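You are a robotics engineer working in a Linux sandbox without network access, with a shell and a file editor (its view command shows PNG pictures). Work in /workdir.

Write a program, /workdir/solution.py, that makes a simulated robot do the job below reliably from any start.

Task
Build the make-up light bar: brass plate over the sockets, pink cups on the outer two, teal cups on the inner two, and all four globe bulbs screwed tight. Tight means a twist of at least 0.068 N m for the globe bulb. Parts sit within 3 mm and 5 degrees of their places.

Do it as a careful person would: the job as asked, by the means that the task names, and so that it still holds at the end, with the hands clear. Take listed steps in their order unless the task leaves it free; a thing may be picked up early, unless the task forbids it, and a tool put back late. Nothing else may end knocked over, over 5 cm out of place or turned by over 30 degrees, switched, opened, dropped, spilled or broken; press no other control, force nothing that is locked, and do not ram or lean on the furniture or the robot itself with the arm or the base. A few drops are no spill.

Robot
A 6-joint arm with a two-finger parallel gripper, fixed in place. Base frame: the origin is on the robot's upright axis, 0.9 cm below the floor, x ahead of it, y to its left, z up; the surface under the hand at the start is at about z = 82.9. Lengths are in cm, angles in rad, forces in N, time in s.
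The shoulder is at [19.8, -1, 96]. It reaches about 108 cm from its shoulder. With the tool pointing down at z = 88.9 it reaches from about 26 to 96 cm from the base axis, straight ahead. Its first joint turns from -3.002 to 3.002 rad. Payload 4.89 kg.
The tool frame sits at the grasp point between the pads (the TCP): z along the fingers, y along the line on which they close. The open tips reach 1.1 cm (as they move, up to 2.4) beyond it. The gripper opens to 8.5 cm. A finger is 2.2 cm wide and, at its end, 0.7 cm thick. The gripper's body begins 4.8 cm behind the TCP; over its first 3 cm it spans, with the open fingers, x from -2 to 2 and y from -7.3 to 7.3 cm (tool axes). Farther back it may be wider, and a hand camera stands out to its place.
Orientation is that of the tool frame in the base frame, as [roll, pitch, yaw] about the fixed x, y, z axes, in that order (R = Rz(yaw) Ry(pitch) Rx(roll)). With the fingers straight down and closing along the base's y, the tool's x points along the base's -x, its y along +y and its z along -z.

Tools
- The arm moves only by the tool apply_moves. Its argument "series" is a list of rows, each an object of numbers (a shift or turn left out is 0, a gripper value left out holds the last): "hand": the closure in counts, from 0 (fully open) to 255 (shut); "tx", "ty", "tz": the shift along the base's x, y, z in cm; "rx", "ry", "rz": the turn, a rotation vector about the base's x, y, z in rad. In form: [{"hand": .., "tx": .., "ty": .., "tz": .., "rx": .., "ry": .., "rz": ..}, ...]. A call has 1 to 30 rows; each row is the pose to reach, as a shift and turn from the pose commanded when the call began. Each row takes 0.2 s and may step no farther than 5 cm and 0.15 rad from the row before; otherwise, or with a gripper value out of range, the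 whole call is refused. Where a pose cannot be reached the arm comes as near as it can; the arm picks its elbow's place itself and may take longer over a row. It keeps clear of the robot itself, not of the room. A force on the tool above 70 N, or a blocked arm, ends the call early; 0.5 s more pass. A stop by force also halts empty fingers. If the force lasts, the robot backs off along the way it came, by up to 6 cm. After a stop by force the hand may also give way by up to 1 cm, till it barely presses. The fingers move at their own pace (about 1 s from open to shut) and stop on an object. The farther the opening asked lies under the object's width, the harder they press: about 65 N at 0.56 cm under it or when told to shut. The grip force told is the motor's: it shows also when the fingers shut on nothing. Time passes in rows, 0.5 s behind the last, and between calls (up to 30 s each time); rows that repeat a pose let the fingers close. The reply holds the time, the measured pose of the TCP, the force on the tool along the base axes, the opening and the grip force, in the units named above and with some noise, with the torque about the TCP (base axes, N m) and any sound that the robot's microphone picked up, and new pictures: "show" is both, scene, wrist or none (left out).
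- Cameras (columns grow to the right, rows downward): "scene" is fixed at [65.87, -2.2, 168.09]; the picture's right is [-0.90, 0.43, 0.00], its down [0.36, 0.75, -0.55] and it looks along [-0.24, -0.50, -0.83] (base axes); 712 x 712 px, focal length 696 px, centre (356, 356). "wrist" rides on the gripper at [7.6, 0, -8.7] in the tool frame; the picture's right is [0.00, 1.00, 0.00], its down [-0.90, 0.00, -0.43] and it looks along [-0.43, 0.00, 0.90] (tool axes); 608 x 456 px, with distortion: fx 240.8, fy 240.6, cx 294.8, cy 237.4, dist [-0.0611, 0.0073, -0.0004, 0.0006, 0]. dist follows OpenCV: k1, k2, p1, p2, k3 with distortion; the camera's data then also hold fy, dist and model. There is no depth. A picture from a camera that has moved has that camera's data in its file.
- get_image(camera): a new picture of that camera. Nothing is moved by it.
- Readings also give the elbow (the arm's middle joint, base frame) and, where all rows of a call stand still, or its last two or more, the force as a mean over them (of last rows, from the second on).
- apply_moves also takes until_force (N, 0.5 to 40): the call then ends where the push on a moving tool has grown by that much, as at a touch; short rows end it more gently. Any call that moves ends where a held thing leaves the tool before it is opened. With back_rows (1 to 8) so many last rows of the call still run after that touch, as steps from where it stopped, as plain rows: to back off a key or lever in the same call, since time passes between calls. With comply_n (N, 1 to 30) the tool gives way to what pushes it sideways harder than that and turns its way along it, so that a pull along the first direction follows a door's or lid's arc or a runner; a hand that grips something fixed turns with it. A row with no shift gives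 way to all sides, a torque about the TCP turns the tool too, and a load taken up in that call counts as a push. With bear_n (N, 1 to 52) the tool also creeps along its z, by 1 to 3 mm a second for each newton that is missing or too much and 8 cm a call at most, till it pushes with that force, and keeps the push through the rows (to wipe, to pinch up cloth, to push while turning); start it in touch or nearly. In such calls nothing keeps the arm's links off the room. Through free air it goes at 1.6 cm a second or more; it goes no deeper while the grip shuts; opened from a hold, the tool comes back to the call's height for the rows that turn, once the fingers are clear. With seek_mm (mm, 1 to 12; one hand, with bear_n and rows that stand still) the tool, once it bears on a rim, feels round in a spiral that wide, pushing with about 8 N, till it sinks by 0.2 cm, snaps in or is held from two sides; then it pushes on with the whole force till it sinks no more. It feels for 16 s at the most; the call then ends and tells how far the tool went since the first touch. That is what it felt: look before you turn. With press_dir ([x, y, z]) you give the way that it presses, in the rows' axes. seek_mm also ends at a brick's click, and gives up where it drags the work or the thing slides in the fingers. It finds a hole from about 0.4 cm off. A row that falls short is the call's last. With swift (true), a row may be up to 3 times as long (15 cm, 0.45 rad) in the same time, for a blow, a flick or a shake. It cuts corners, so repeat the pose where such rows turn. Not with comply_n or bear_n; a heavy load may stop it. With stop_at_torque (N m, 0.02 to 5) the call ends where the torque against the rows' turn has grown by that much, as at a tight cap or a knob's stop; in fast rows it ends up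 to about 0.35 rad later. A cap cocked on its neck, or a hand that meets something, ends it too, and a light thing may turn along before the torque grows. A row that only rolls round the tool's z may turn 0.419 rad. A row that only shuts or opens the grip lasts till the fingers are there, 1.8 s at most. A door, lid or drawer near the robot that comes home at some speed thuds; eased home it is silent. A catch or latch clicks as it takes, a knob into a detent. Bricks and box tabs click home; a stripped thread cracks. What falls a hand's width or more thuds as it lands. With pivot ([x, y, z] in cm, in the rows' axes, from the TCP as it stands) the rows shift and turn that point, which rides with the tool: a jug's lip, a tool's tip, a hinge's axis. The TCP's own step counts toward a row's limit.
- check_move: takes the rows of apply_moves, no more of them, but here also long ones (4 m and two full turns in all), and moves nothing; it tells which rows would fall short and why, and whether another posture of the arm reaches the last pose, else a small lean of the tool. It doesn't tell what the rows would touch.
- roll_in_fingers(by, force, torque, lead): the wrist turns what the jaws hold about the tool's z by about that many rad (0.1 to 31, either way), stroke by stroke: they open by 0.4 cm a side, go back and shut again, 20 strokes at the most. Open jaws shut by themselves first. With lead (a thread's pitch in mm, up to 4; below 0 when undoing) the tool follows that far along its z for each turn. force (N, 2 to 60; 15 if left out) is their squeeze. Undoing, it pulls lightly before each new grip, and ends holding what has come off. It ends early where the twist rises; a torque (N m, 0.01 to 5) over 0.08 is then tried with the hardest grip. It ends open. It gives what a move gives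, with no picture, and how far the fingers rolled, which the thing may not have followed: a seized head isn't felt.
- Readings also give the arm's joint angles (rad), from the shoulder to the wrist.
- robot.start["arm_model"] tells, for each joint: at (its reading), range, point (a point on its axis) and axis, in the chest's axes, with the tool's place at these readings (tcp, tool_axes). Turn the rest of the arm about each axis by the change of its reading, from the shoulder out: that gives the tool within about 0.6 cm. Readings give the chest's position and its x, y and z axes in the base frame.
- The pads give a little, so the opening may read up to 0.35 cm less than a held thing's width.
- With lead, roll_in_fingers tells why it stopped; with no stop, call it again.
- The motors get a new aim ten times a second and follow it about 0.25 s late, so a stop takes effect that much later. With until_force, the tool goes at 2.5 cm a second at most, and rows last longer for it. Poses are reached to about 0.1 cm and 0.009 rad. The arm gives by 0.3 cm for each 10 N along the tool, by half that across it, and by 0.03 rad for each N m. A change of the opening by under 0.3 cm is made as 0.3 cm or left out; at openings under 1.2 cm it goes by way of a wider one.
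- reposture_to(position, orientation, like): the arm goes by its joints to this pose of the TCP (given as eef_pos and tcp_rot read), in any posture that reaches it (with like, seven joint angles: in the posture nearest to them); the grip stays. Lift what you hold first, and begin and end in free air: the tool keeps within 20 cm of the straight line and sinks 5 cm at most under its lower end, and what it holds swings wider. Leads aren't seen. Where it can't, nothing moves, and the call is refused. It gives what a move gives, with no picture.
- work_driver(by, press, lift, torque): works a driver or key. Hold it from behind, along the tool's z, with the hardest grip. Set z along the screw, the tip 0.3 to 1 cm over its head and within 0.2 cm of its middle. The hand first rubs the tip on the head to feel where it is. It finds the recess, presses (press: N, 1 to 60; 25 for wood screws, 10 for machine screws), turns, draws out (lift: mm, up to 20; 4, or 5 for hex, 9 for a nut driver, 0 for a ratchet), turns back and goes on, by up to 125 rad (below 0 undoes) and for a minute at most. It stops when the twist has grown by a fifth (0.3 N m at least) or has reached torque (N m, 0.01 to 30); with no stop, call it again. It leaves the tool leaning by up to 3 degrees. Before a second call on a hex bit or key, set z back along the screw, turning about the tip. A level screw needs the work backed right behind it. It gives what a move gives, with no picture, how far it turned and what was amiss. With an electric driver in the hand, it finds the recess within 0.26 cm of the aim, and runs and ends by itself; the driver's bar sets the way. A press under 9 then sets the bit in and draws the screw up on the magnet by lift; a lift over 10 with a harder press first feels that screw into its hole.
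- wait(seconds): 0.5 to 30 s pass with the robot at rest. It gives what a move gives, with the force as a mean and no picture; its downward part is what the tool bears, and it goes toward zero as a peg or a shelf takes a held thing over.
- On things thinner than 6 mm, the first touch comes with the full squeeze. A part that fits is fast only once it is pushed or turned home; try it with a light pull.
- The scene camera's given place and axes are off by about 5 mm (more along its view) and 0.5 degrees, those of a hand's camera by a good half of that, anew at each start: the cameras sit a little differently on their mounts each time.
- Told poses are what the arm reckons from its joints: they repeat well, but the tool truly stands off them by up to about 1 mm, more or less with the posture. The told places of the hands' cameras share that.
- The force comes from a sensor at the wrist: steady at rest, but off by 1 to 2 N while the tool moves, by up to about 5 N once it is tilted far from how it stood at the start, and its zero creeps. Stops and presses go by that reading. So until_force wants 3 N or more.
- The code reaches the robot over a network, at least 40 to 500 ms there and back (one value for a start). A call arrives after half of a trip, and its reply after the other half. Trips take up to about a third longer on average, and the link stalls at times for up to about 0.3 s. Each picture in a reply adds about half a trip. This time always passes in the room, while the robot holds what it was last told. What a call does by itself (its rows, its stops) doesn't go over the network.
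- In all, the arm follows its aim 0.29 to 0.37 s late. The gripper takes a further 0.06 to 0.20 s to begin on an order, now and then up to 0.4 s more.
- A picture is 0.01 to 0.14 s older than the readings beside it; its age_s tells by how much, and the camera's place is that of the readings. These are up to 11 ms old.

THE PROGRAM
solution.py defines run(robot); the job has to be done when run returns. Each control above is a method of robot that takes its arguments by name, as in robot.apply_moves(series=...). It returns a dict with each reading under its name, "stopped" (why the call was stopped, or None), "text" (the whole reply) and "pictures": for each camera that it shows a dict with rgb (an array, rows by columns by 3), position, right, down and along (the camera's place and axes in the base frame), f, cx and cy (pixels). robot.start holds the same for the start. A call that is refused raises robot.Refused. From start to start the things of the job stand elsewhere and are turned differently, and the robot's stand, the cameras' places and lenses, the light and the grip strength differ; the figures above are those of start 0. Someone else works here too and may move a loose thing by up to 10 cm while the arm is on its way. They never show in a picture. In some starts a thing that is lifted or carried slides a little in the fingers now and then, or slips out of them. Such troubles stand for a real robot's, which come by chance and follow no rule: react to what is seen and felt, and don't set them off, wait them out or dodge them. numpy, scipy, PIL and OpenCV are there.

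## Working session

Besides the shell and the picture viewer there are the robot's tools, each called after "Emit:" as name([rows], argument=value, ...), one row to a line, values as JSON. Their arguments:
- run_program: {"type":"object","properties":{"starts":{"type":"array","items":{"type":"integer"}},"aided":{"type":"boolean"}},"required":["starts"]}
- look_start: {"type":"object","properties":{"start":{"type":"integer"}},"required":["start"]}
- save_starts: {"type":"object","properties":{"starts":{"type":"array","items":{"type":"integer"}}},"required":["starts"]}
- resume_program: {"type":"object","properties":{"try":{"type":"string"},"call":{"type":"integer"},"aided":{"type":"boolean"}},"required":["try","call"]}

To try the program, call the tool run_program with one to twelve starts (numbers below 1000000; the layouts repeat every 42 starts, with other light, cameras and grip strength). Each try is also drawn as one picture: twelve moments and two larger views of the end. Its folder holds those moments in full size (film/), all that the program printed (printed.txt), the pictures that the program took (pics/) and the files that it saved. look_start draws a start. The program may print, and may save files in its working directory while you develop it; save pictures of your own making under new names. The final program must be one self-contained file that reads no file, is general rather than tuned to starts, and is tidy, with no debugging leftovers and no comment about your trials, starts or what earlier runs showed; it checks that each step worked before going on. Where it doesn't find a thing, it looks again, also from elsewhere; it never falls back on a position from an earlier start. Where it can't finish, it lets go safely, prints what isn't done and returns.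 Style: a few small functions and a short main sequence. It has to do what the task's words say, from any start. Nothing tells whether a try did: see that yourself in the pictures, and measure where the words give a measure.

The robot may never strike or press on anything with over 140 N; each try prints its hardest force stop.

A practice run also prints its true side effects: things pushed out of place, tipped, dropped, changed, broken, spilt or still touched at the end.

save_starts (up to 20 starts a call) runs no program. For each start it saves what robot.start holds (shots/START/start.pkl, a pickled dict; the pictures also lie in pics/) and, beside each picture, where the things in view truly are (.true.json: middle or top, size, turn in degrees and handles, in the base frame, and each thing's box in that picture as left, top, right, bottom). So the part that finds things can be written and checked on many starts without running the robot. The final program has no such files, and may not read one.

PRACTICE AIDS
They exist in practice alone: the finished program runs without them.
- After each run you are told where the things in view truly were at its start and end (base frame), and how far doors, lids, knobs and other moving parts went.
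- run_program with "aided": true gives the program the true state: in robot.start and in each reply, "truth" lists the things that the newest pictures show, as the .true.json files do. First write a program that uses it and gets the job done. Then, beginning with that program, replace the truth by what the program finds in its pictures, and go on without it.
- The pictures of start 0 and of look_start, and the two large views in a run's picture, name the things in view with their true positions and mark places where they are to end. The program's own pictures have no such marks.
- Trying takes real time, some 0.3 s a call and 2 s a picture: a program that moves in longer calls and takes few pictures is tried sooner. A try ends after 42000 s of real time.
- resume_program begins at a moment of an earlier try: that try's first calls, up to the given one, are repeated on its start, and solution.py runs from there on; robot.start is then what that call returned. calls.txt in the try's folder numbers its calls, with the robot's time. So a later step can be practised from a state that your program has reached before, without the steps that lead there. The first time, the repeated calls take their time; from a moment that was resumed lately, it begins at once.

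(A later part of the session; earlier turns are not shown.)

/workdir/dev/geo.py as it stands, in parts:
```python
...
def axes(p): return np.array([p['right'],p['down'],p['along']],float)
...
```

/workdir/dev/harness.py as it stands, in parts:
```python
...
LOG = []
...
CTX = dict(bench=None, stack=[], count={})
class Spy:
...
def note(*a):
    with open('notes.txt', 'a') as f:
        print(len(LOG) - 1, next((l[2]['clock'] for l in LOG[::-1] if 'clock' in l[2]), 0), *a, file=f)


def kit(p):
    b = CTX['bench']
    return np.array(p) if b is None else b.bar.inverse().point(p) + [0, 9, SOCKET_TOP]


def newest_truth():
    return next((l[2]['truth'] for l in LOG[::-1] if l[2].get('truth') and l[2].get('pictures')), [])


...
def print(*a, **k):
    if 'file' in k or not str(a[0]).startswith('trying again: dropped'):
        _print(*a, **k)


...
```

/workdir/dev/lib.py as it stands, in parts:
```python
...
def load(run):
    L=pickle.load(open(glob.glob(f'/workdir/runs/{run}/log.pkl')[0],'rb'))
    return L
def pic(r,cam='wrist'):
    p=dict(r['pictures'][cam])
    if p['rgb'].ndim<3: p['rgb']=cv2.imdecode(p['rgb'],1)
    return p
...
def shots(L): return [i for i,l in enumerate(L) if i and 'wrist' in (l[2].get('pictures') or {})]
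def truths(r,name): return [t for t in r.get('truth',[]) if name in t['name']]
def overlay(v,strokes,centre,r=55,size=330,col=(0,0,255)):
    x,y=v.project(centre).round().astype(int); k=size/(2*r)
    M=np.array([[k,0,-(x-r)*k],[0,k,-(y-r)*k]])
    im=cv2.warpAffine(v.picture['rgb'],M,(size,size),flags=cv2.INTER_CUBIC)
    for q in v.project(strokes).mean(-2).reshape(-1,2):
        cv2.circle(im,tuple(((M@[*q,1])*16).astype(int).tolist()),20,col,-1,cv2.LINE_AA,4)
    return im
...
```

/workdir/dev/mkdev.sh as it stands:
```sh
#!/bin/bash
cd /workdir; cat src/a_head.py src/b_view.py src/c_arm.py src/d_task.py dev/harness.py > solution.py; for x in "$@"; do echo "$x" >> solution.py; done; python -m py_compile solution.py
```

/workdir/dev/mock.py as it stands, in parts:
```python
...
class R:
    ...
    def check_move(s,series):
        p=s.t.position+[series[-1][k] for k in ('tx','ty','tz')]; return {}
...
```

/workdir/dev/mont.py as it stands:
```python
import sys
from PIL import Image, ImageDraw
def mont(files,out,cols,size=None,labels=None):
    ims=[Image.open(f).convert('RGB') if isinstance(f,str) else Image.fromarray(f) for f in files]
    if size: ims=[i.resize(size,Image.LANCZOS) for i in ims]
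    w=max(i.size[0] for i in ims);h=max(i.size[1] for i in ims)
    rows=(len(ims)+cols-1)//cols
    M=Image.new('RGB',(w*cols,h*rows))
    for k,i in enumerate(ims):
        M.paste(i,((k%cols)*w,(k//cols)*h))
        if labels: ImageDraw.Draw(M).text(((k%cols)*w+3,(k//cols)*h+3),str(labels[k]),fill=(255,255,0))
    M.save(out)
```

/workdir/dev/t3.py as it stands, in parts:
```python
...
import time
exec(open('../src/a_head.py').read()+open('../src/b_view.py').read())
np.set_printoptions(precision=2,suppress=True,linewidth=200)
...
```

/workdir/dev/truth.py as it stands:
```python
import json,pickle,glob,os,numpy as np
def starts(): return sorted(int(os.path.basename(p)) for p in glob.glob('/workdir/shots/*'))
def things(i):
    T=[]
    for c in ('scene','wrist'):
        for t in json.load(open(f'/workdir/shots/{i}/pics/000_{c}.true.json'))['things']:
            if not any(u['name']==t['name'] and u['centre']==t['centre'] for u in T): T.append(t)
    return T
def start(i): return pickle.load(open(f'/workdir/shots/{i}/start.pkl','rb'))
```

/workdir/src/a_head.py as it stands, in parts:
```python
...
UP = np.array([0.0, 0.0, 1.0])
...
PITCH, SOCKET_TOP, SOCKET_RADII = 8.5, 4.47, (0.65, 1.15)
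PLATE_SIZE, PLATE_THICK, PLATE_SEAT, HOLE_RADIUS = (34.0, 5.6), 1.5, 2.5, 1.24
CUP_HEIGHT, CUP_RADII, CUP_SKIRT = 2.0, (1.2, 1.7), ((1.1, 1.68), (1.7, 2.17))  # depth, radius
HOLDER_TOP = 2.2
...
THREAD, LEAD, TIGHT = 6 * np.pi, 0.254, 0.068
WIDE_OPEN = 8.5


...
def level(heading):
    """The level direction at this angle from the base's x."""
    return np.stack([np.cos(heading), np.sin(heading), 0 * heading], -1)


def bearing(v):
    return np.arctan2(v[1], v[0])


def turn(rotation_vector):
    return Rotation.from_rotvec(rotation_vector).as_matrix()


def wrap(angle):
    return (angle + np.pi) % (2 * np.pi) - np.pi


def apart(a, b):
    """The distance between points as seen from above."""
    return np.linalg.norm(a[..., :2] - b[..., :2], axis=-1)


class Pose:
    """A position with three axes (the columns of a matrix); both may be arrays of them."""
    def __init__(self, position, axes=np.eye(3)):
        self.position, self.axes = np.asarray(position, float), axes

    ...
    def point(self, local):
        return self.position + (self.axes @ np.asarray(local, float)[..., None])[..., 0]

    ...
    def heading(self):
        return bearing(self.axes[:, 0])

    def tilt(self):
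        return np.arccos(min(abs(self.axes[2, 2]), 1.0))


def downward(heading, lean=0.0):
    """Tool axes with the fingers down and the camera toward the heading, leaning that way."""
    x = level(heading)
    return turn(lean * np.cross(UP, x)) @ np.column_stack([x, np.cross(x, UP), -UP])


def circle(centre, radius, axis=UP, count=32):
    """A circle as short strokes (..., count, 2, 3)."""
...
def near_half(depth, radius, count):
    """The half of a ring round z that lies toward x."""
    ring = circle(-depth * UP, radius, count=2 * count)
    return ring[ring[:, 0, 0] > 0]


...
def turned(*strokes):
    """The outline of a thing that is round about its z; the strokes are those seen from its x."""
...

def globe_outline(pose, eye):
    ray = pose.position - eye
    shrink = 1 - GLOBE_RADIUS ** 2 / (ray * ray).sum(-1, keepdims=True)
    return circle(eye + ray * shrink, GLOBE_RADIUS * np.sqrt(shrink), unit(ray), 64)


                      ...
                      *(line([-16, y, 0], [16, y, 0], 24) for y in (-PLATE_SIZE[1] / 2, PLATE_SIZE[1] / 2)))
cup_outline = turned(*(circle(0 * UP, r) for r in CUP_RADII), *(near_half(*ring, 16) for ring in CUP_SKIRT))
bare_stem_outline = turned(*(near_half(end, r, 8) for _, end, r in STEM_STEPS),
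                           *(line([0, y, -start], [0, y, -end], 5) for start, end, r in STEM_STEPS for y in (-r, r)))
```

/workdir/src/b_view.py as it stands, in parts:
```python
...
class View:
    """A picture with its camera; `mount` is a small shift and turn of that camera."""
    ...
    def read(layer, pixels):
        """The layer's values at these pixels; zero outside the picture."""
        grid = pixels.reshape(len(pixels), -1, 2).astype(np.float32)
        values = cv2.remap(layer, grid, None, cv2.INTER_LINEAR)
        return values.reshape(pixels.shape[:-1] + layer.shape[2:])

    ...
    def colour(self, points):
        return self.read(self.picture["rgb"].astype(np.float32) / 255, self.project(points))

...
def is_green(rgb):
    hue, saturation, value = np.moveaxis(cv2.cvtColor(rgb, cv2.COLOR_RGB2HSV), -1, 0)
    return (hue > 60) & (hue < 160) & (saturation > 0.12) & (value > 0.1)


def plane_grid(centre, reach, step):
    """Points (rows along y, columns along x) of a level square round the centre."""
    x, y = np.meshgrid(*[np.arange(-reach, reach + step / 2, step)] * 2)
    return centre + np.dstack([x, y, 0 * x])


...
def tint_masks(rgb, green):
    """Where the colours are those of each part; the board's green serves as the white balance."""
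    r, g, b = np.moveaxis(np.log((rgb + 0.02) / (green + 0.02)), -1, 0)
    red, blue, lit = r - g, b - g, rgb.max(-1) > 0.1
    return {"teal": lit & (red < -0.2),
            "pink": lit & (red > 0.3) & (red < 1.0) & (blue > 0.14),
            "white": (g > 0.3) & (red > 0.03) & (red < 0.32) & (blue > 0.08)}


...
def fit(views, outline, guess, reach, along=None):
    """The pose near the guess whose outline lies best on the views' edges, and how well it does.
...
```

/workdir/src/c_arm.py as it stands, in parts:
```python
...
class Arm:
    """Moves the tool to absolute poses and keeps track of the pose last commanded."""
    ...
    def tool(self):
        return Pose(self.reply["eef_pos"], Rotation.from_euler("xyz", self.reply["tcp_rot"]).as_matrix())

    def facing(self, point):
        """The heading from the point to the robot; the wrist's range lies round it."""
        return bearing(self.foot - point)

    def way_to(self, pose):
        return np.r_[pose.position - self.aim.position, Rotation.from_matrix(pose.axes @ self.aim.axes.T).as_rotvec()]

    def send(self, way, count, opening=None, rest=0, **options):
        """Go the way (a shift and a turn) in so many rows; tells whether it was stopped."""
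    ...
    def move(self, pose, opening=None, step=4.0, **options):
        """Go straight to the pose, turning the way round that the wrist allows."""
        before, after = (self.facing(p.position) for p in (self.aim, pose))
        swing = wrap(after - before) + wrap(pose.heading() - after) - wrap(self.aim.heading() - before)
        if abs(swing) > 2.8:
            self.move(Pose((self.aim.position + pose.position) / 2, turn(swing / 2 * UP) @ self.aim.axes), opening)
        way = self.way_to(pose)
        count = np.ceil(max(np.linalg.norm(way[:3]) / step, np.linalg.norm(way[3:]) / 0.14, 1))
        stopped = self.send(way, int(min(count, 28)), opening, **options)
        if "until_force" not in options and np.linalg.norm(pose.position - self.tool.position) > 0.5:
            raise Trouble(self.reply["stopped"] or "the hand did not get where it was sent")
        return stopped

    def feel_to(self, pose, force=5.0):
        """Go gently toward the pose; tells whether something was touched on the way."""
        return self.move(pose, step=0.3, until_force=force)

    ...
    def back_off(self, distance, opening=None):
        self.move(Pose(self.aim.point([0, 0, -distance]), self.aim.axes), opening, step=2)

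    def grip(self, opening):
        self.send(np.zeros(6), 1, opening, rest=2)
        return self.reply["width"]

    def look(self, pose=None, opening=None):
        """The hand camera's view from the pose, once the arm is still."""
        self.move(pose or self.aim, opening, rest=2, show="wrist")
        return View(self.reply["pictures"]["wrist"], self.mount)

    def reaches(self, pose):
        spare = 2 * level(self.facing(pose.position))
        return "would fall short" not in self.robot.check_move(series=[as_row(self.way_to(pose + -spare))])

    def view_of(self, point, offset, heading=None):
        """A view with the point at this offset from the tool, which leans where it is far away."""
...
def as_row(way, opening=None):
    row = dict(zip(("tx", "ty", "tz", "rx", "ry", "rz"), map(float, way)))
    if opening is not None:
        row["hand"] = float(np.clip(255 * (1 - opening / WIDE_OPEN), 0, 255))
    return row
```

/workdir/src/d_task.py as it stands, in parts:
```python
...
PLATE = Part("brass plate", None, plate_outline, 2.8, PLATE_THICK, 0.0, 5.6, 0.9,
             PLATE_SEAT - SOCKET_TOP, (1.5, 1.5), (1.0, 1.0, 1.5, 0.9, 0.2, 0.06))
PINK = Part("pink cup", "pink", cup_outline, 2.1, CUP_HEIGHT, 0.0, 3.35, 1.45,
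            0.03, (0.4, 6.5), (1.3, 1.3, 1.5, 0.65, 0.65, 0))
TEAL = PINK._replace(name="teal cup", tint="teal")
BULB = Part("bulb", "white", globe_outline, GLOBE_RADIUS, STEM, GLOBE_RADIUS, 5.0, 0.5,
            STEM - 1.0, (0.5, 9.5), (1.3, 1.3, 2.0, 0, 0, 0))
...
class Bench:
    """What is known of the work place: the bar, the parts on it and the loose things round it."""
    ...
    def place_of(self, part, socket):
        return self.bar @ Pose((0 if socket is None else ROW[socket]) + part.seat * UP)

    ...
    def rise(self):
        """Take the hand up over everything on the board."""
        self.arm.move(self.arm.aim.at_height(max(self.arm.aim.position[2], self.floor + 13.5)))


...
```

```bash
cd /workdir && python - <<'E'
import re
p='src/c_arm.py'; s=open(p).read()
s=s.replace('''    def way_to(self, pose):''','''    def wrist_angle(self, pose):
        """The last joint's angle at this pose of the tool."""
        wrist = pose.point([0, 0, -WRIST_BACK])
        across = level(bearing(wrist - self.foot) + np.arccos(WRIST_ASIDE / apart(wrist, self.foot)))
        return -bearing(np.cross(across, pose.axes[:, 2]) @ pose.axes)

    def roll_to(self, pose):
        return self.wrist_angle(pose) - self.wrist_angle(self.aim)

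    def way_to(self, pose):''')
s=s.replace('''        before, after = (self.facing(p.position) for p in (self.aim, pose))
        swing = wrap(after - before) + wrap(pose.heading() - after) - wrap(self.aim.heading() - before)
        if abs(swing) > 2.8:
            self.move(Pose((self.aim.position + pose.position) / 2, turn(swing / 2 * UP) @ self.aim.axes), opening)
''','''        if abs(self.roll_to(pose)) > 2.2:
            halfway = self.aim.axes @ turn(self.roll_to(pose) / 2 * UP)
            self.move(Pose((self.aim.position + pose.position) / 2, halfway), opening, step)
''')
s=s.replace('''        spare = 2 * level(self.facing(pose.position))
        return "would fall short" not in self.robot.check_move(series=[as_row(self.way_to(pose + -spare))])
''','''        farther = Pose(pose.position - 2 * level(self.facing(pose.position)), pose.axes @ turn(-self.roll_to(pose) * UP))
        return (abs(self.wrist_angle(pose)) < WRIST_RANGE
                and "would fall short" not in self.robot.check_move(series=[as_row(self.way_to(farther))]))
''')
s=s.replace("The heading from the point to the robot; the wrist's range lies round it.","The heading from the point to the robot.")
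open(p,'w').write(s)
p='src/a_head.py'; s=open(p).read()
s=s.replace("WIDE_OPEN = 8.5\n","""
# The robot's measures: the wrist's place behind the TCP and beside the arm's plane, and its range.
WIDE_OPEN, WRIST_BACK, WRIST_ASIDE, WRIST_RANGE = 8.5, 24.2, 13.4, 2.9
""")
open(p,'w').write(s)
p='src/b_view.py'; s=open(p).read()
s=s.replace('"teal": lit & (red < -0.2),','"teal": lit & (red < -0.2) & (blue > -0.1),')
open(p,'w').write(s)
E
cat >> dev/harness.py <<'E'


def resumed(robot, mount, bar, heading, green=(.3, .42, .3)):
    """A bench for a try that is resumed (aided)."""
    robot.start.setdefault('arm_model', {'point': [[6., 0, 0]]})
    arm = Arm(Spy(robot)); arm.mount = np.array(mount)
    b = Bench.__new__(Bench)
    global find_bar, calibrate
    find_bar = lambda arm: (None, np.array(green, np.float32))
    calibrate = lambda arm, r: Pose(bar, turn(np.radians(heading + 180) * UP))
    b.__init__(arm); CTX['bench'] = b
    b.holders = [b.bar.point([x, -18.2, 1.3]) for x in (9.2, 1.2, -6.8, -14.8)]
    return b


def know(b):
    b.rise()
    v = b.arm.view_of(b.bar.point([5, -6, -SOCKET_TOP]), (3, 0, 28))
    c = v.colour(plane_grid(b.bar.point([10, -9, -SOCKET_TOP]), 12, .5)); b.green = np.median(c[is_green(c)], 0)
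    b.arm.send(np.zeros(6), 1, show='both')
    for part, k, name in [(PLATE, None, 'plate')] + [(c, k, 'socket cup') for k, c in enumerate((PINK, TEAL, TEAL, PINK))] + [(BULB, k, 'globe') for k in range(4)]:
        p = b.place_of(part, k)
        if any(name in t['name'] and apart(np.array(t['centre']), p.position) < .6 for t in newest_truth()):
            b.placed.append((part, p))


def experiment(f):
    def run(robot):
        try:
            f(robot)
        except Exception:
            note(traceback.format_exc()); print(traceback.format_exc()[-300:])
        pickle.dump(LOG, open('log.pkl', 'wb'))
    return run


def truth_of(name):
    CTX['arm'].send(np.zeros(6), 1, show='both')
    T = [t for t in newest_truth() if name in t['name']]
    note('TRUTH', [(kit(t['centre']).round(1).tolist(), t['tilt']) for t in T])
    return T
E
grep calib runs/021_start{12,14,21,22}/notes.txt; grep -E " (201\.5) s" runs/021_start12/calls.txt;  grep -E " 674\.8 s" runs/021_start22/calls.txt; grep " 79.2 s" runs/021_start21/calls.txt; grep " 806.3 s" runs/021_start14/calls.txt; cd dev; python - <<'E'
import truth as TR
for i in (12,14,21,22): print(i,[(t['yaw'],t['centre']) for t in TR.things(i) if 'plate' in t['name']]); 
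print([t for t in TR.things(22) if 'socket cup' in t['name']][0])
E
```

```text
runs/021_start12/notes.txt:17 26.2 calib [0.076, 0.06, -0.198, 0.001, -0.002, -0.0] [51.11 21.36 87.79] [0.07 0.18 0.24]
runs/021_start14/notes.txt:17 33.5 calib [0.085, 0.292, 0.375, 0.005, -0.001, 0.0] [ 29.46 -51.54  87.91] [ 0.06 -0.53 -0.14]
runs/021_start21/notes.txt:17 26.4 calib [0.025, -0.188, 0.543, 0.003, -0.001, -0.003] [41.17 45.66 87.44] [ 0.13  0.14 -0.59]
runs/021_start22/notes.txt:17 35.0 calib [0.132, 0.135, 0.282, 0.004, 0.002, 0.003] [ 30.6  -52.29  87.08] [ 0.02 -0.4  -0.22]
129 201.5 s apply_moves
391 674.8 s apply_moves
49 79.2 s apply_moves
529 806.3 s apply_moves
12 [(-91.0, [60.1, 21.1, 84.1])]
14 [(177.0, [29.0, -60.5, 84.2])]
21 [(-78.0, [49.9, 47.6, 83.7])]
22 [(-180.0, [30.6, -61.4, 83.4])]
{'name': 'fluted socket cup', 'centre': [65.8, -47.4, 83.2], 'size': [4.3, 4.3, 2.0], 'yaw': 45.0, 'tilt': 24, 'foot_top_z': [81.1, 85.4], 'box': [489, 548, 530, 590]}
```

```bash
cd /workdir && cat > dev/e10.py <<'E'

@experiment
def run(robot):
    b = resumed(robot, [0.076, 0.06, -0.198, 0.001, -0.002, -0.0], [51.11, 21.36, 87.79], -91.3); arm = b.arm
    know(b)
    c = np.array([t for t in truth_of('socket cup') if t['tilt'] > 90][0]['centre'])
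    def views(c):
        h = arm.facing(c)
        for off, hd in (((3, 0, 24), h), ((4, -4, 12), h), ((0, 0, 9), h), ((2, 0, 11), h + 1.6)):
            arm.view_of(c + UP, off, hd)
    views(c)
    h = b.across + np.pi / 2
    arm.move(Pose(c + 6 * UP, downward(h)), 5.7)
    arm.feel_to(Pose(c + 1.9 * UP, downward(h)))
    note(arm.grip(3.8), arm.reply['gripper_force'])
    arm.look(arm.aim + 6 * UP)
    pivot = b.bar.point([23, -7, 2.35 - SOCKET_TOP]); h = b.across
    arm.move(Pose(pivot + 7 * UP, downward(h)))
    arm.feel_to(Pose(pivot + 0.3 * UP, downward(h)))
    arm.grip(5.1)
    for lean, opening in [(-0.8, 3.8), (0.6, 5.1)] * 2:
        axes = downward(h, lean)
        arm.look(Pose(pivot - axes[:, 2], axes))
        note(lean, arm.grip(opening), arm.reply['gripper_force'], arm.reply['contact_force'])
        truth_of('socket cup')
    arm.back_off(4); b.rise(); truth_of('socket cup')
E
dev/mkdev.sh "$(cat dev/e10.py)"
```

```text
(no output)
```

Emit:
resume_program(try="021_start12", call=129, aided=true)

```text
start 12: the program ran to its end; ended at 263 s after 35 calls; force stops 0; side effects: none; picture: runs/023_start12/film.png
truly, at the start (base frame, cm): brass cover plate middle [60.1, 21.1, 84.1], turned -91.0 degrees; fluted socket cup middle [45.9, 58.4, 83.2], turned 47.0 degrees; fluted socket cup middle [57.7, 54.2, 84.4], turned -91.0 degrees; fluted socket cup middle [70.9, 53.8, 84.4], turned -91.0 degrees; fluted socket cup middle [64.3, 54.0, 84.4], turned -91.0 degrees; globe bulb middle [69.6, 30.0, 87.7], turned -91.0 degrees; globe bulb middle [69.4, 22.0, 87.7], turned -91.0 degrees; globe bulb middle [69.2, 14.0, 87.7], turned -91.0 degrees; globe bulb middle [68.9, 6.0, 87.7], turned -91.0 degrees; light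 bar base middle [51.1, 21.3, 85.7], turned -91.0 degrees; light bar work board middle [60.4, 30.8, 83.9], turned -91.0 degrees; nail lamp button middle [86.0, 16.1, 93.1], slid to -0.0 (shut 0.0, open 0.3); curling wand switch middle [58.4, -8.7, 86.6], turned to -0.0 degrees (shut 0.0, open 50.0); wax heat dial middle [74.9, 42.9, 86.2], turned to 0.0 degrees (shut 0.0, open 140.0); nail lamp middle [84.1, 21.7, 87.4], turned -91.0 degrees
truly, at the end (base frame, cm): brass cover plate middle [51.1, 21.3, 85.1], turned -91.0 degrees; fluted socket cup middle [45.9, 58.4, 83.2], turned 47.0 degrees; fluted socket cup middle [57.7, 54.2, 84.4], turned -91.0 degrees; fluted socket cup middle [70.9, 53.8, 84.4], turned -91.0 degrees; fluted socket cup middle [62.1, 44.7, 84.4], turned -76.0 degrees; globe bulb middle [69.6, 30.0, 87.7], turned -91.0 degrees; globe bulb middle [69.4, 22.0, 87.7], turned -91.0 degrees; globe bulb middle [69.2, 14.0, 87.7], turned -91.0 degrees; globe bulb middle [68.9, 6.0, 87.7], turned -91.0 degrees; light bar work board middle [60.4, 30.8, 83.9], turned -91.0 degrees; wax heat dial middle [74.9, 42.9, 86.2], turned to 0.0 degrees (shut 0.0, open 140.0); light bar base middle [51.1, 21.3, 85.7], turned -91.0 degrees; hair dryer middle [66.4, 67.1, 85.8], turned -91.0 degrees; roller heater switch middle [78.0, 57.8, 85.0], turned to -0.0 degrees (shut 0.0, open 50.0); wax warmer middle [83.7, 42.7, 85.9], turned -91.0 degrees; hair dryer switch middle [68.2, 70.4, 86.9], turned to -0.0 degrees (shut 0.0, open 50.0)
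truly, parts that move: nail lamp button slides from 0 (shut) to 3 (open) mm: -0 at the start, -0 to -0 on the way, -0 at the end; curling wand switch turns from 0 (shut) to 50 (open) degrees: -0 at the start, -0 to -0 on the way, -0 at the end; wax heat dial turns from 0 (shut) to 140 (open) degrees: 0 at the start, 0 to 0 on the way, 0 at the end; hair dryer switch turns from 0 (shut) to 50 (open) degrees: -0 at the start, -0 to -0 on the way, -0 at the end; roller heater switch turns from 0 (shut) to 50 (open) degrees: -0 at the start, -0 to -0 on the way, -0 at the end; roller heater lid turns from 0 (shut) to 95 (open) degrees: -0 at the start, -0 to -0 on the way, -0 at the end
```

```bash
cd /workdir && cut -c1-200 runs/023_start12/notes.txt; cd dev; python - <<'E'
from lib import *
L=load('023_start12'); S=shots(L); print(S)
ims=[]
for i in S[3:7]:
    v=View(pic(L[i][2]),np.array([0.076, 0.06, -0.198, 0.001, -0.002, -0.0]))
    c=np.array([t for t in truths(L[i][2],'socket cup') if t['tilt']>90][0]['centre'])
    ims.append(overlay(v,np.concatenate([circle(c+UP,r,count=12) for r in (1.2,2.15)]),c,r=50,size=330))
ims+=[cv2.resize(pic(L[i][2])['rgb'][170:390,185:405],(330,330)) for i in (S[7],S[8],S[12],S[15])]
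mont(ims,'m1.png',4)
E
```

```text
5 207.3 TRUTH [([36.9, 15.0, -0.1], 0), ([33.0, 3.2, 1.1], 0), ([32.9, -10.0, 1.1], 0), ([-9.9, -0.7, 1.1], 180)]
16 224.0 4.16 32.6
22 240.6 -0.8 4.16 31.5 [-1.0, -2.9, -1.3]
23 241.6 TRUTH [([36.9, 15.0, -0.1], 0), ([33.0, 3.2, 1.1], 0), ([32.9, -10.0, 1.1], 0), ([23.0, 1.9, 1.1], 180)]
25 246.7 0.6 5.12 0.2 [0.8, 0.8, 0.8]
26 247.7 TRUTH [([36.9, 15.0, -0.1], 0), ([33.0, 3.2, 1.1], 0), ([32.9, -10.0, 1.1], 0), ([22.8, 0.3, 1.1], 180)]
28 252.6 -0.8 4.12 29.5 [-1.3, -2.7, -0.7]
29 253.5 TRUTH [([36.9, 15.0, -0.1], 0), ([33.0, 3.2, 1.1], 0), ([32.9, -10.0, 1.1], 0), ([22.9, 0.3, 1.1], 180)]
31 258.6 0.6 5.08 0.0 [1.3, 0.2, 0.8]
32 259.6 TRUTH [([36.9, 15.0, -0.1], 0), ([33.0, 3.2, 1.1], 0), ([32.9, -10.0, 1.1], 0), ([23.6, -1.5, 1.1], 180)]
35 263.2 TRUTH [([36.9, 15.0, -0.1], 0), ([33.0, 3.2, 1.1], 0), ([32.9, -10.0, 1.1], 0), ([23.6, -1.5, 1.1], 180)]
[3, 4, 5, 7, 9, 11, 13, 17, 21, 23, 24, 26, 27, 29, 30, 32, 35]
```

View /workdir/dev/m1.png

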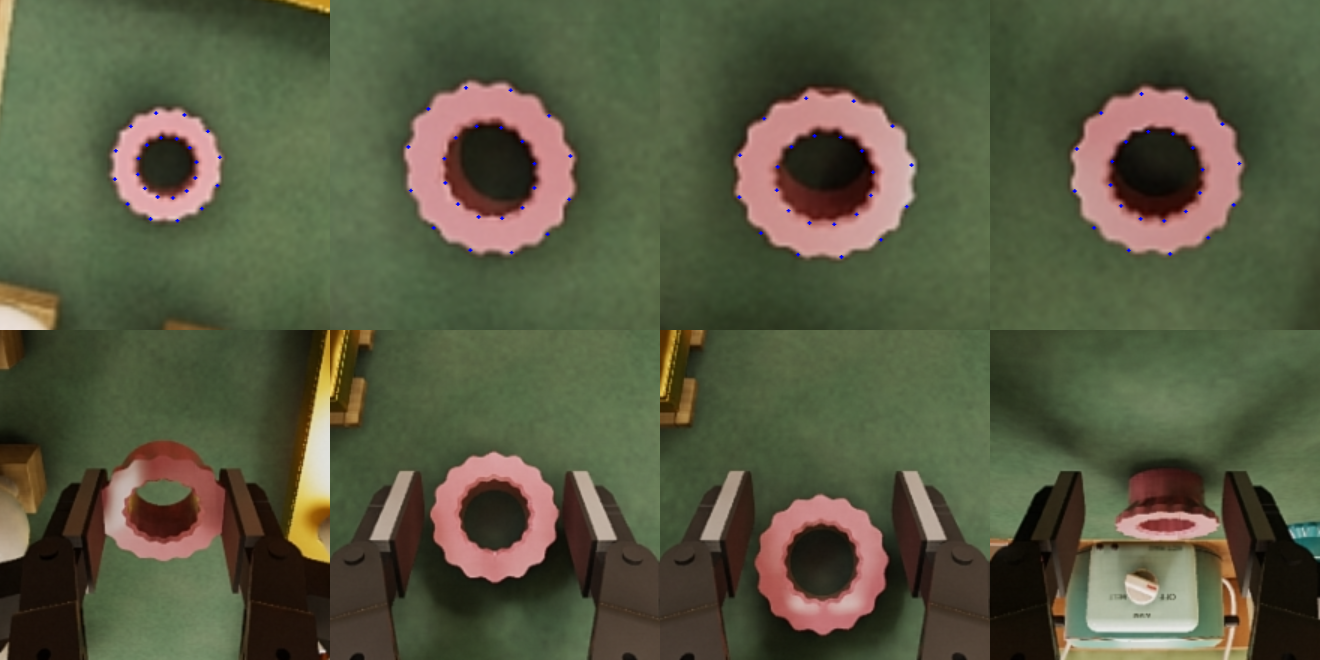

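```bash
cd /workdir && cat > dev/e10.py <<'E'

@experiment
def run(robot):
    b = resumed(robot, [0.076, 0.06, -0.198, 0.001, -0.002, -0.0], [51.11, 21.36, 87.79], -91.3); arm = b.arm
    know(b)
    c = np.array([t for t in truth_of('socket cup') if t['tilt'] > 90][0]['centre'])
    h = b.across + np.pi / 2
    arm.move(Pose(c + 6 * UP, downward(h)), 5.7)
    arm.feel_to(Pose(c + 1.9 * UP, downward(h)))
    note(arm.grip(3.8), arm.reply['gripper_force'])
    arm.move(arm.aim + 6 * UP)
    home = pivot = b.bar.point([23, -7, 2.2 - SOCKET_TOP]); h = b.across
    arm.move(Pose(pivot + 7 * UP, downward(h)))
    arm.feel_to(Pose(pivot + 0.3 * UP, downward(h)))
    arm.grip(5.1)
    at = lambda p, lean: Pose(p - downward(h, lean)[:, 2], downward(h, lean))
    for deg in (60, 64, 68, 72, 76, 80, 85, 90, 95):
        arm.move(at(pivot, -.9)); arm.grip(3.8)
        lean = np.radians(deg) - .9
        arm.move(arm.aim + UP)
        arm.move(at(home + UP, lean))
        arm.feel_to(arm.aim + -2 * UP, 3)
        arm.look()
        z = kit(arm.tool.point([0, 0, 1])); f = arm.reply['contact_force']
        arm.grip(5.1); arm.robot.wait(seconds=1)
        arm.send(np.zeros(6), 1, show='both')
        t = min([t for t in newest_truth() if 'socket cup' in t['name']], key=lambda t: apart(np.array(t['centre']), home))
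        note(deg, z, f, kit(t['centre']), t['tilt'])
        pivot = np.r_[t['centre'][:2], home[2]]
        if t['tilt'] < 170:
            break
    arm.back_off(4); b.rise()
    for off, hd in (((3, 0, 24), h), ((4, -4, 12), h), ((0, 0, 9), h), ((2, 0, 11), h + 1.6)):
        arm.view_of(pivot, off, hd)
E
dev/mkdev.sh "$(cat dev/e10.py)"
```

```text
(no output)
```

Emit:
resume_program(try="021_start12", call=129, aided=true)

```text
start 12: the program ran to its end; ended at 253 s after 31 calls; force stops 0; side effects: none; picture: runs/024_start12/film.png
truly, at the start (base frame, cm): brass cover plate middle [60.1, 21.1, 84.1], turned -91.0 degrees; fluted socket cup middle [45.9, 58.4, 83.2], turned 47.0 degrees; fluted socket cup middle [57.7, 54.2, 84.4], turned -91.0 degrees; fluted socket cup middle [70.9, 53.8, 84.4], turned -91.0 degrees; fluted socket cup middle [64.3, 54.0, 84.4], turned -91.0 degrees; globe bulb middle [69.6, 30.0, 87.7], turned -91.0 degrees; globe bulb middle [69.4, 22.0, 87.7], turned -91.0 degrees; globe bulb middle [69.2, 14.0, 87.7], turned -91.0 degrees; globe bulb middle [68.9, 6.0, 87.7], turned -91.0 degrees; light bar base middle [51.1, 21.3, 85.7], turned -91.0 degrees; light bar work board middle [60.4, 30.8, 83.9], turned -91.0 degrees; nail lamp button middle [86.0, 16.1, 93.1], slid to -0.0 (shut 0.0, open 0.3); curling wand switch middle [58.4, -8.7, 86.6], turned to -0.0 degrees (shut 0.0, open 50.0); wax heat dial middle [74.9, 42.9, 86.2], turned to 0.0 degrees (shut 0.0, open 140.0); nail lamp middle [84.1, 21.7, 87.4], turned -91.0 degrees
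truly, at the end (base frame, cm): brass cover plate middle [51.1, 21.3, 85.1], turned -91.0 degrees; fluted socket cup middle [45.9, 58.4, 83.2], turned 47.0 degrees; fluted socket cup middle [57.7, 54.2, 84.4], turned -91.0 degrees; fluted socket cup middle [70.9, 53.8, 84.4], turned -91.0 degrees; fluted socket cup middle [58.9, 44.2, 85.3], turned -95.0 degrees; globe bulb middle [69.6, 30.0, 87.7], turned -91.0 degrees; globe bulb middle [69.4, 22.0, 87.7], turned -91.0 degrees; globe bulb middle [69.2, 14.0, 87.7], turned -91.0 degrees; globe bulb middle [68.9, 6.0, 87.7], turned -91.0 degrees; wax heat dial middle [74.9, 42.9, 86.2], turned to 0.0 degrees (shut 0.0, open 140.0); light bar work board middle [60.4, 30.8, 83.9], turned -91.0 degrees; roller heater switch middle [78.0, 57.8, 85.0], turned to -0.0 degrees (shut 0.0, open 50.0); hair dryer middle [66.4, 67.1, 85.8], turned -91.0 degrees; wax warmer middle [83.7, 42.7, 85.9], turned -91.0 degrees; hair dryer switch middle [68.2, 70.4, 86.9], turned to -0.0 degrees (shut 0.0, open 50.0); light bar base middle [51.1, 21.3, 85.7], turned -91.0 degrees
truly, parts that move: nail lamp button slides from 0 (shut) to 3 (open) mm: -0 at the start, -0 to -0 on the way, -0 at the end; curling wand switch turns from 0 (shut) to 50 (open) degrees: -0 at the start, -0 to -0 on the way, -0 at the end; wax heat dial turns from 0 (shut) to 140 (open) degrees: 0 at the start, 0 to 0 on the way, 0 at the end; roller heater switch turns from 0 (shut) to 50 (open) degrees: -0 at the start, -0 to -0 on the way, -0 at the end; hair dryer switch turns from 0 (shut) to 50 (open) degrees: -0 at the start, -0 to -0 on the way, -0 at the end; roller heater lid turns from 0 (shut) to 95 (open) degrees: -0 at the start, -0 to -0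 on the way, -0 at the end
```

```bash
cd /workdir && cut -c1-200 runs/024_start12/notes.txt
```

```text
5 207.3 TRUTH [([36.9, 15.0, -0.1], 0), ([33.0, 3.2, 1.1], 0), ([32.9, -10.0, 1.1], 0), ([-9.9, -0.7, 1.1], 180)]
8 215.4 4.16 33.6
21 241.3 60 [22.96  2.02  2.58] [0.4, -0.1, 0.7] [23.01  1.73  1.98] 105
```

```bash
cd /workdir && python - <<'E'
p='src/a_head.py'; s=open(p).read()
s=s.replace('''def globe_outline(pose, eye):''','''def cup_outline(pose, eye):
    """A cup's edges as they show from above its rim or from under its skirt."""
    above = ((eye - pose.position) * pose.axes[..., 2]).sum(-1) > -CUP_HEIGHT / 2
    return np.where(above[..., None, None, None], cup_top_outline(pose, eye), cup_foot_outline(pose, eye))


def globe_outline(pose, eye):''')
s=s.replace('''cup_outline = turned(*(circle(0 * UP, r) for r in CUP_RADII), *(near_half(*ring, 16) for ring in CUP_SKIRT))
''','''cup_top_outline = turned(*(circle(0 * UP, r) for r in CUP_RADII), *(near_half(*ring, 16) for ring in CUP_SKIRT))
cup_foot_outline = turned(*(circle(-CUP_HEIGHT * UP, r, count=40) for r in CUP_FOOT), near_half(0, CUP_RADII[1], 16))
''')
s=s.replace("CUP_HEIGHT, CUP_RADII, CUP_SKIRT = 2.0, (1.2, 1.7), ((1.1, 1.68), (1.7, 2.17))  # depth, radius","CUP_HEIGHT, CUP_RADII, CUP_FOOT = 2.0, (1.2, 1.7), (1.2, 2.12)\nCUP_SKIRT = ((1.1, 1.68), (1.7, 2.17))  # depth, radius")
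s=s.replace("return np.arccos(min(abs(self.axes[2, 2]), 1.0))","return np.arccos(np.clip(self.axes[2, 2], -1, 1))")
open(p,'w').write(s)
E
cd dev; cat > t19.py <<'E'
from lib import *
M=np.array([0.076, 0.06, -0.198, 0.001, -0.002, -0.0]); ims=[]
RESTS=[np.eye(3),turn([np.pi,0,0])]+[turn(h*UP)@turn([1.83,0,0]) for h in np.arange(6)*np.pi/3]
for run,sl in (('023_start12',slice(3,7)),('024_start12',slice(-4,None))):
    L=load(run); S=shots(L)[sl]; V=[View(pic(L[i][2]),M) for i in S]
    c=np.array([t for t in truths(L[S[0]][2],'socket cup') if t['tilt']>90][0]['centre'])
    for vs in ([V[0]],V[1:3],V[1:4]):
        t=time.time(); R=[fit(vs,cup_outline,Pose(c+[.4,-.3,.3]+a[:,2],a),PINK.loose,None) for a in RESTS]
        print([(round(float(q),2),int(np.degrees(p.tilt()))) for p,q in R],round(time.time()-t,1))
        p,q=max(R,key=lambda r:r[1]); print('   err',p.point(-UP)-c)
    ims+=[overlay(v,cup_outline(p,v.eye),c,r=45,size=300) for v in V]
mont(ims,'m1.png',4)
E
python t19.py
```

```text
[(0.79, 8), (1.39, 153), (0.94, 139), (1.12, 141), (1.15, 141), (0.98, 138), (0.9, 140), (0.87, 142)] 1.8
   err [ 0.144 -0.021  1.411]
[(0.66, 18), (1.17, 176), (0.8, 135), (1.02, 141), (1.02, 140), (0.78, 134), (0.56, 138), (0.63, 139)] 3.4
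   err [-0.101  0.068  0.093]
[(0.63, 21), (1.1, 177), (0.73, 137), (0.9, 140), (0.89, 140), (0.8, 141), (0.73, 138), (0.66, 141)] 5.0
   err [ 0.006 -0.033 -0.14 ]
[(0.69, 37), (0.62, 142), (0.66, 96), (1.06, 103), (1.01, 84), (0.67, 96), (1.02, 95), (1.02, 95)] 1.8
   err [ 0.012 -0.011  0.07 ]
[(0.51, 33), (0.58, 142), (0.5, 73), (1.09, 104), (1.09, 104), (0.59, 106), (0.76, 95), (0.76, 95)] 3.5
   err [ 0.056 -0.001 -0.061]
[(0.52, 16), (0.52, 156), (0.45, 106), (1.01, 104), (1.01, 104), (0.45, 107), (0.71, 86), (0.64, 90)] 5.2
   err [ 0.047 -0.001 -0.043]
```

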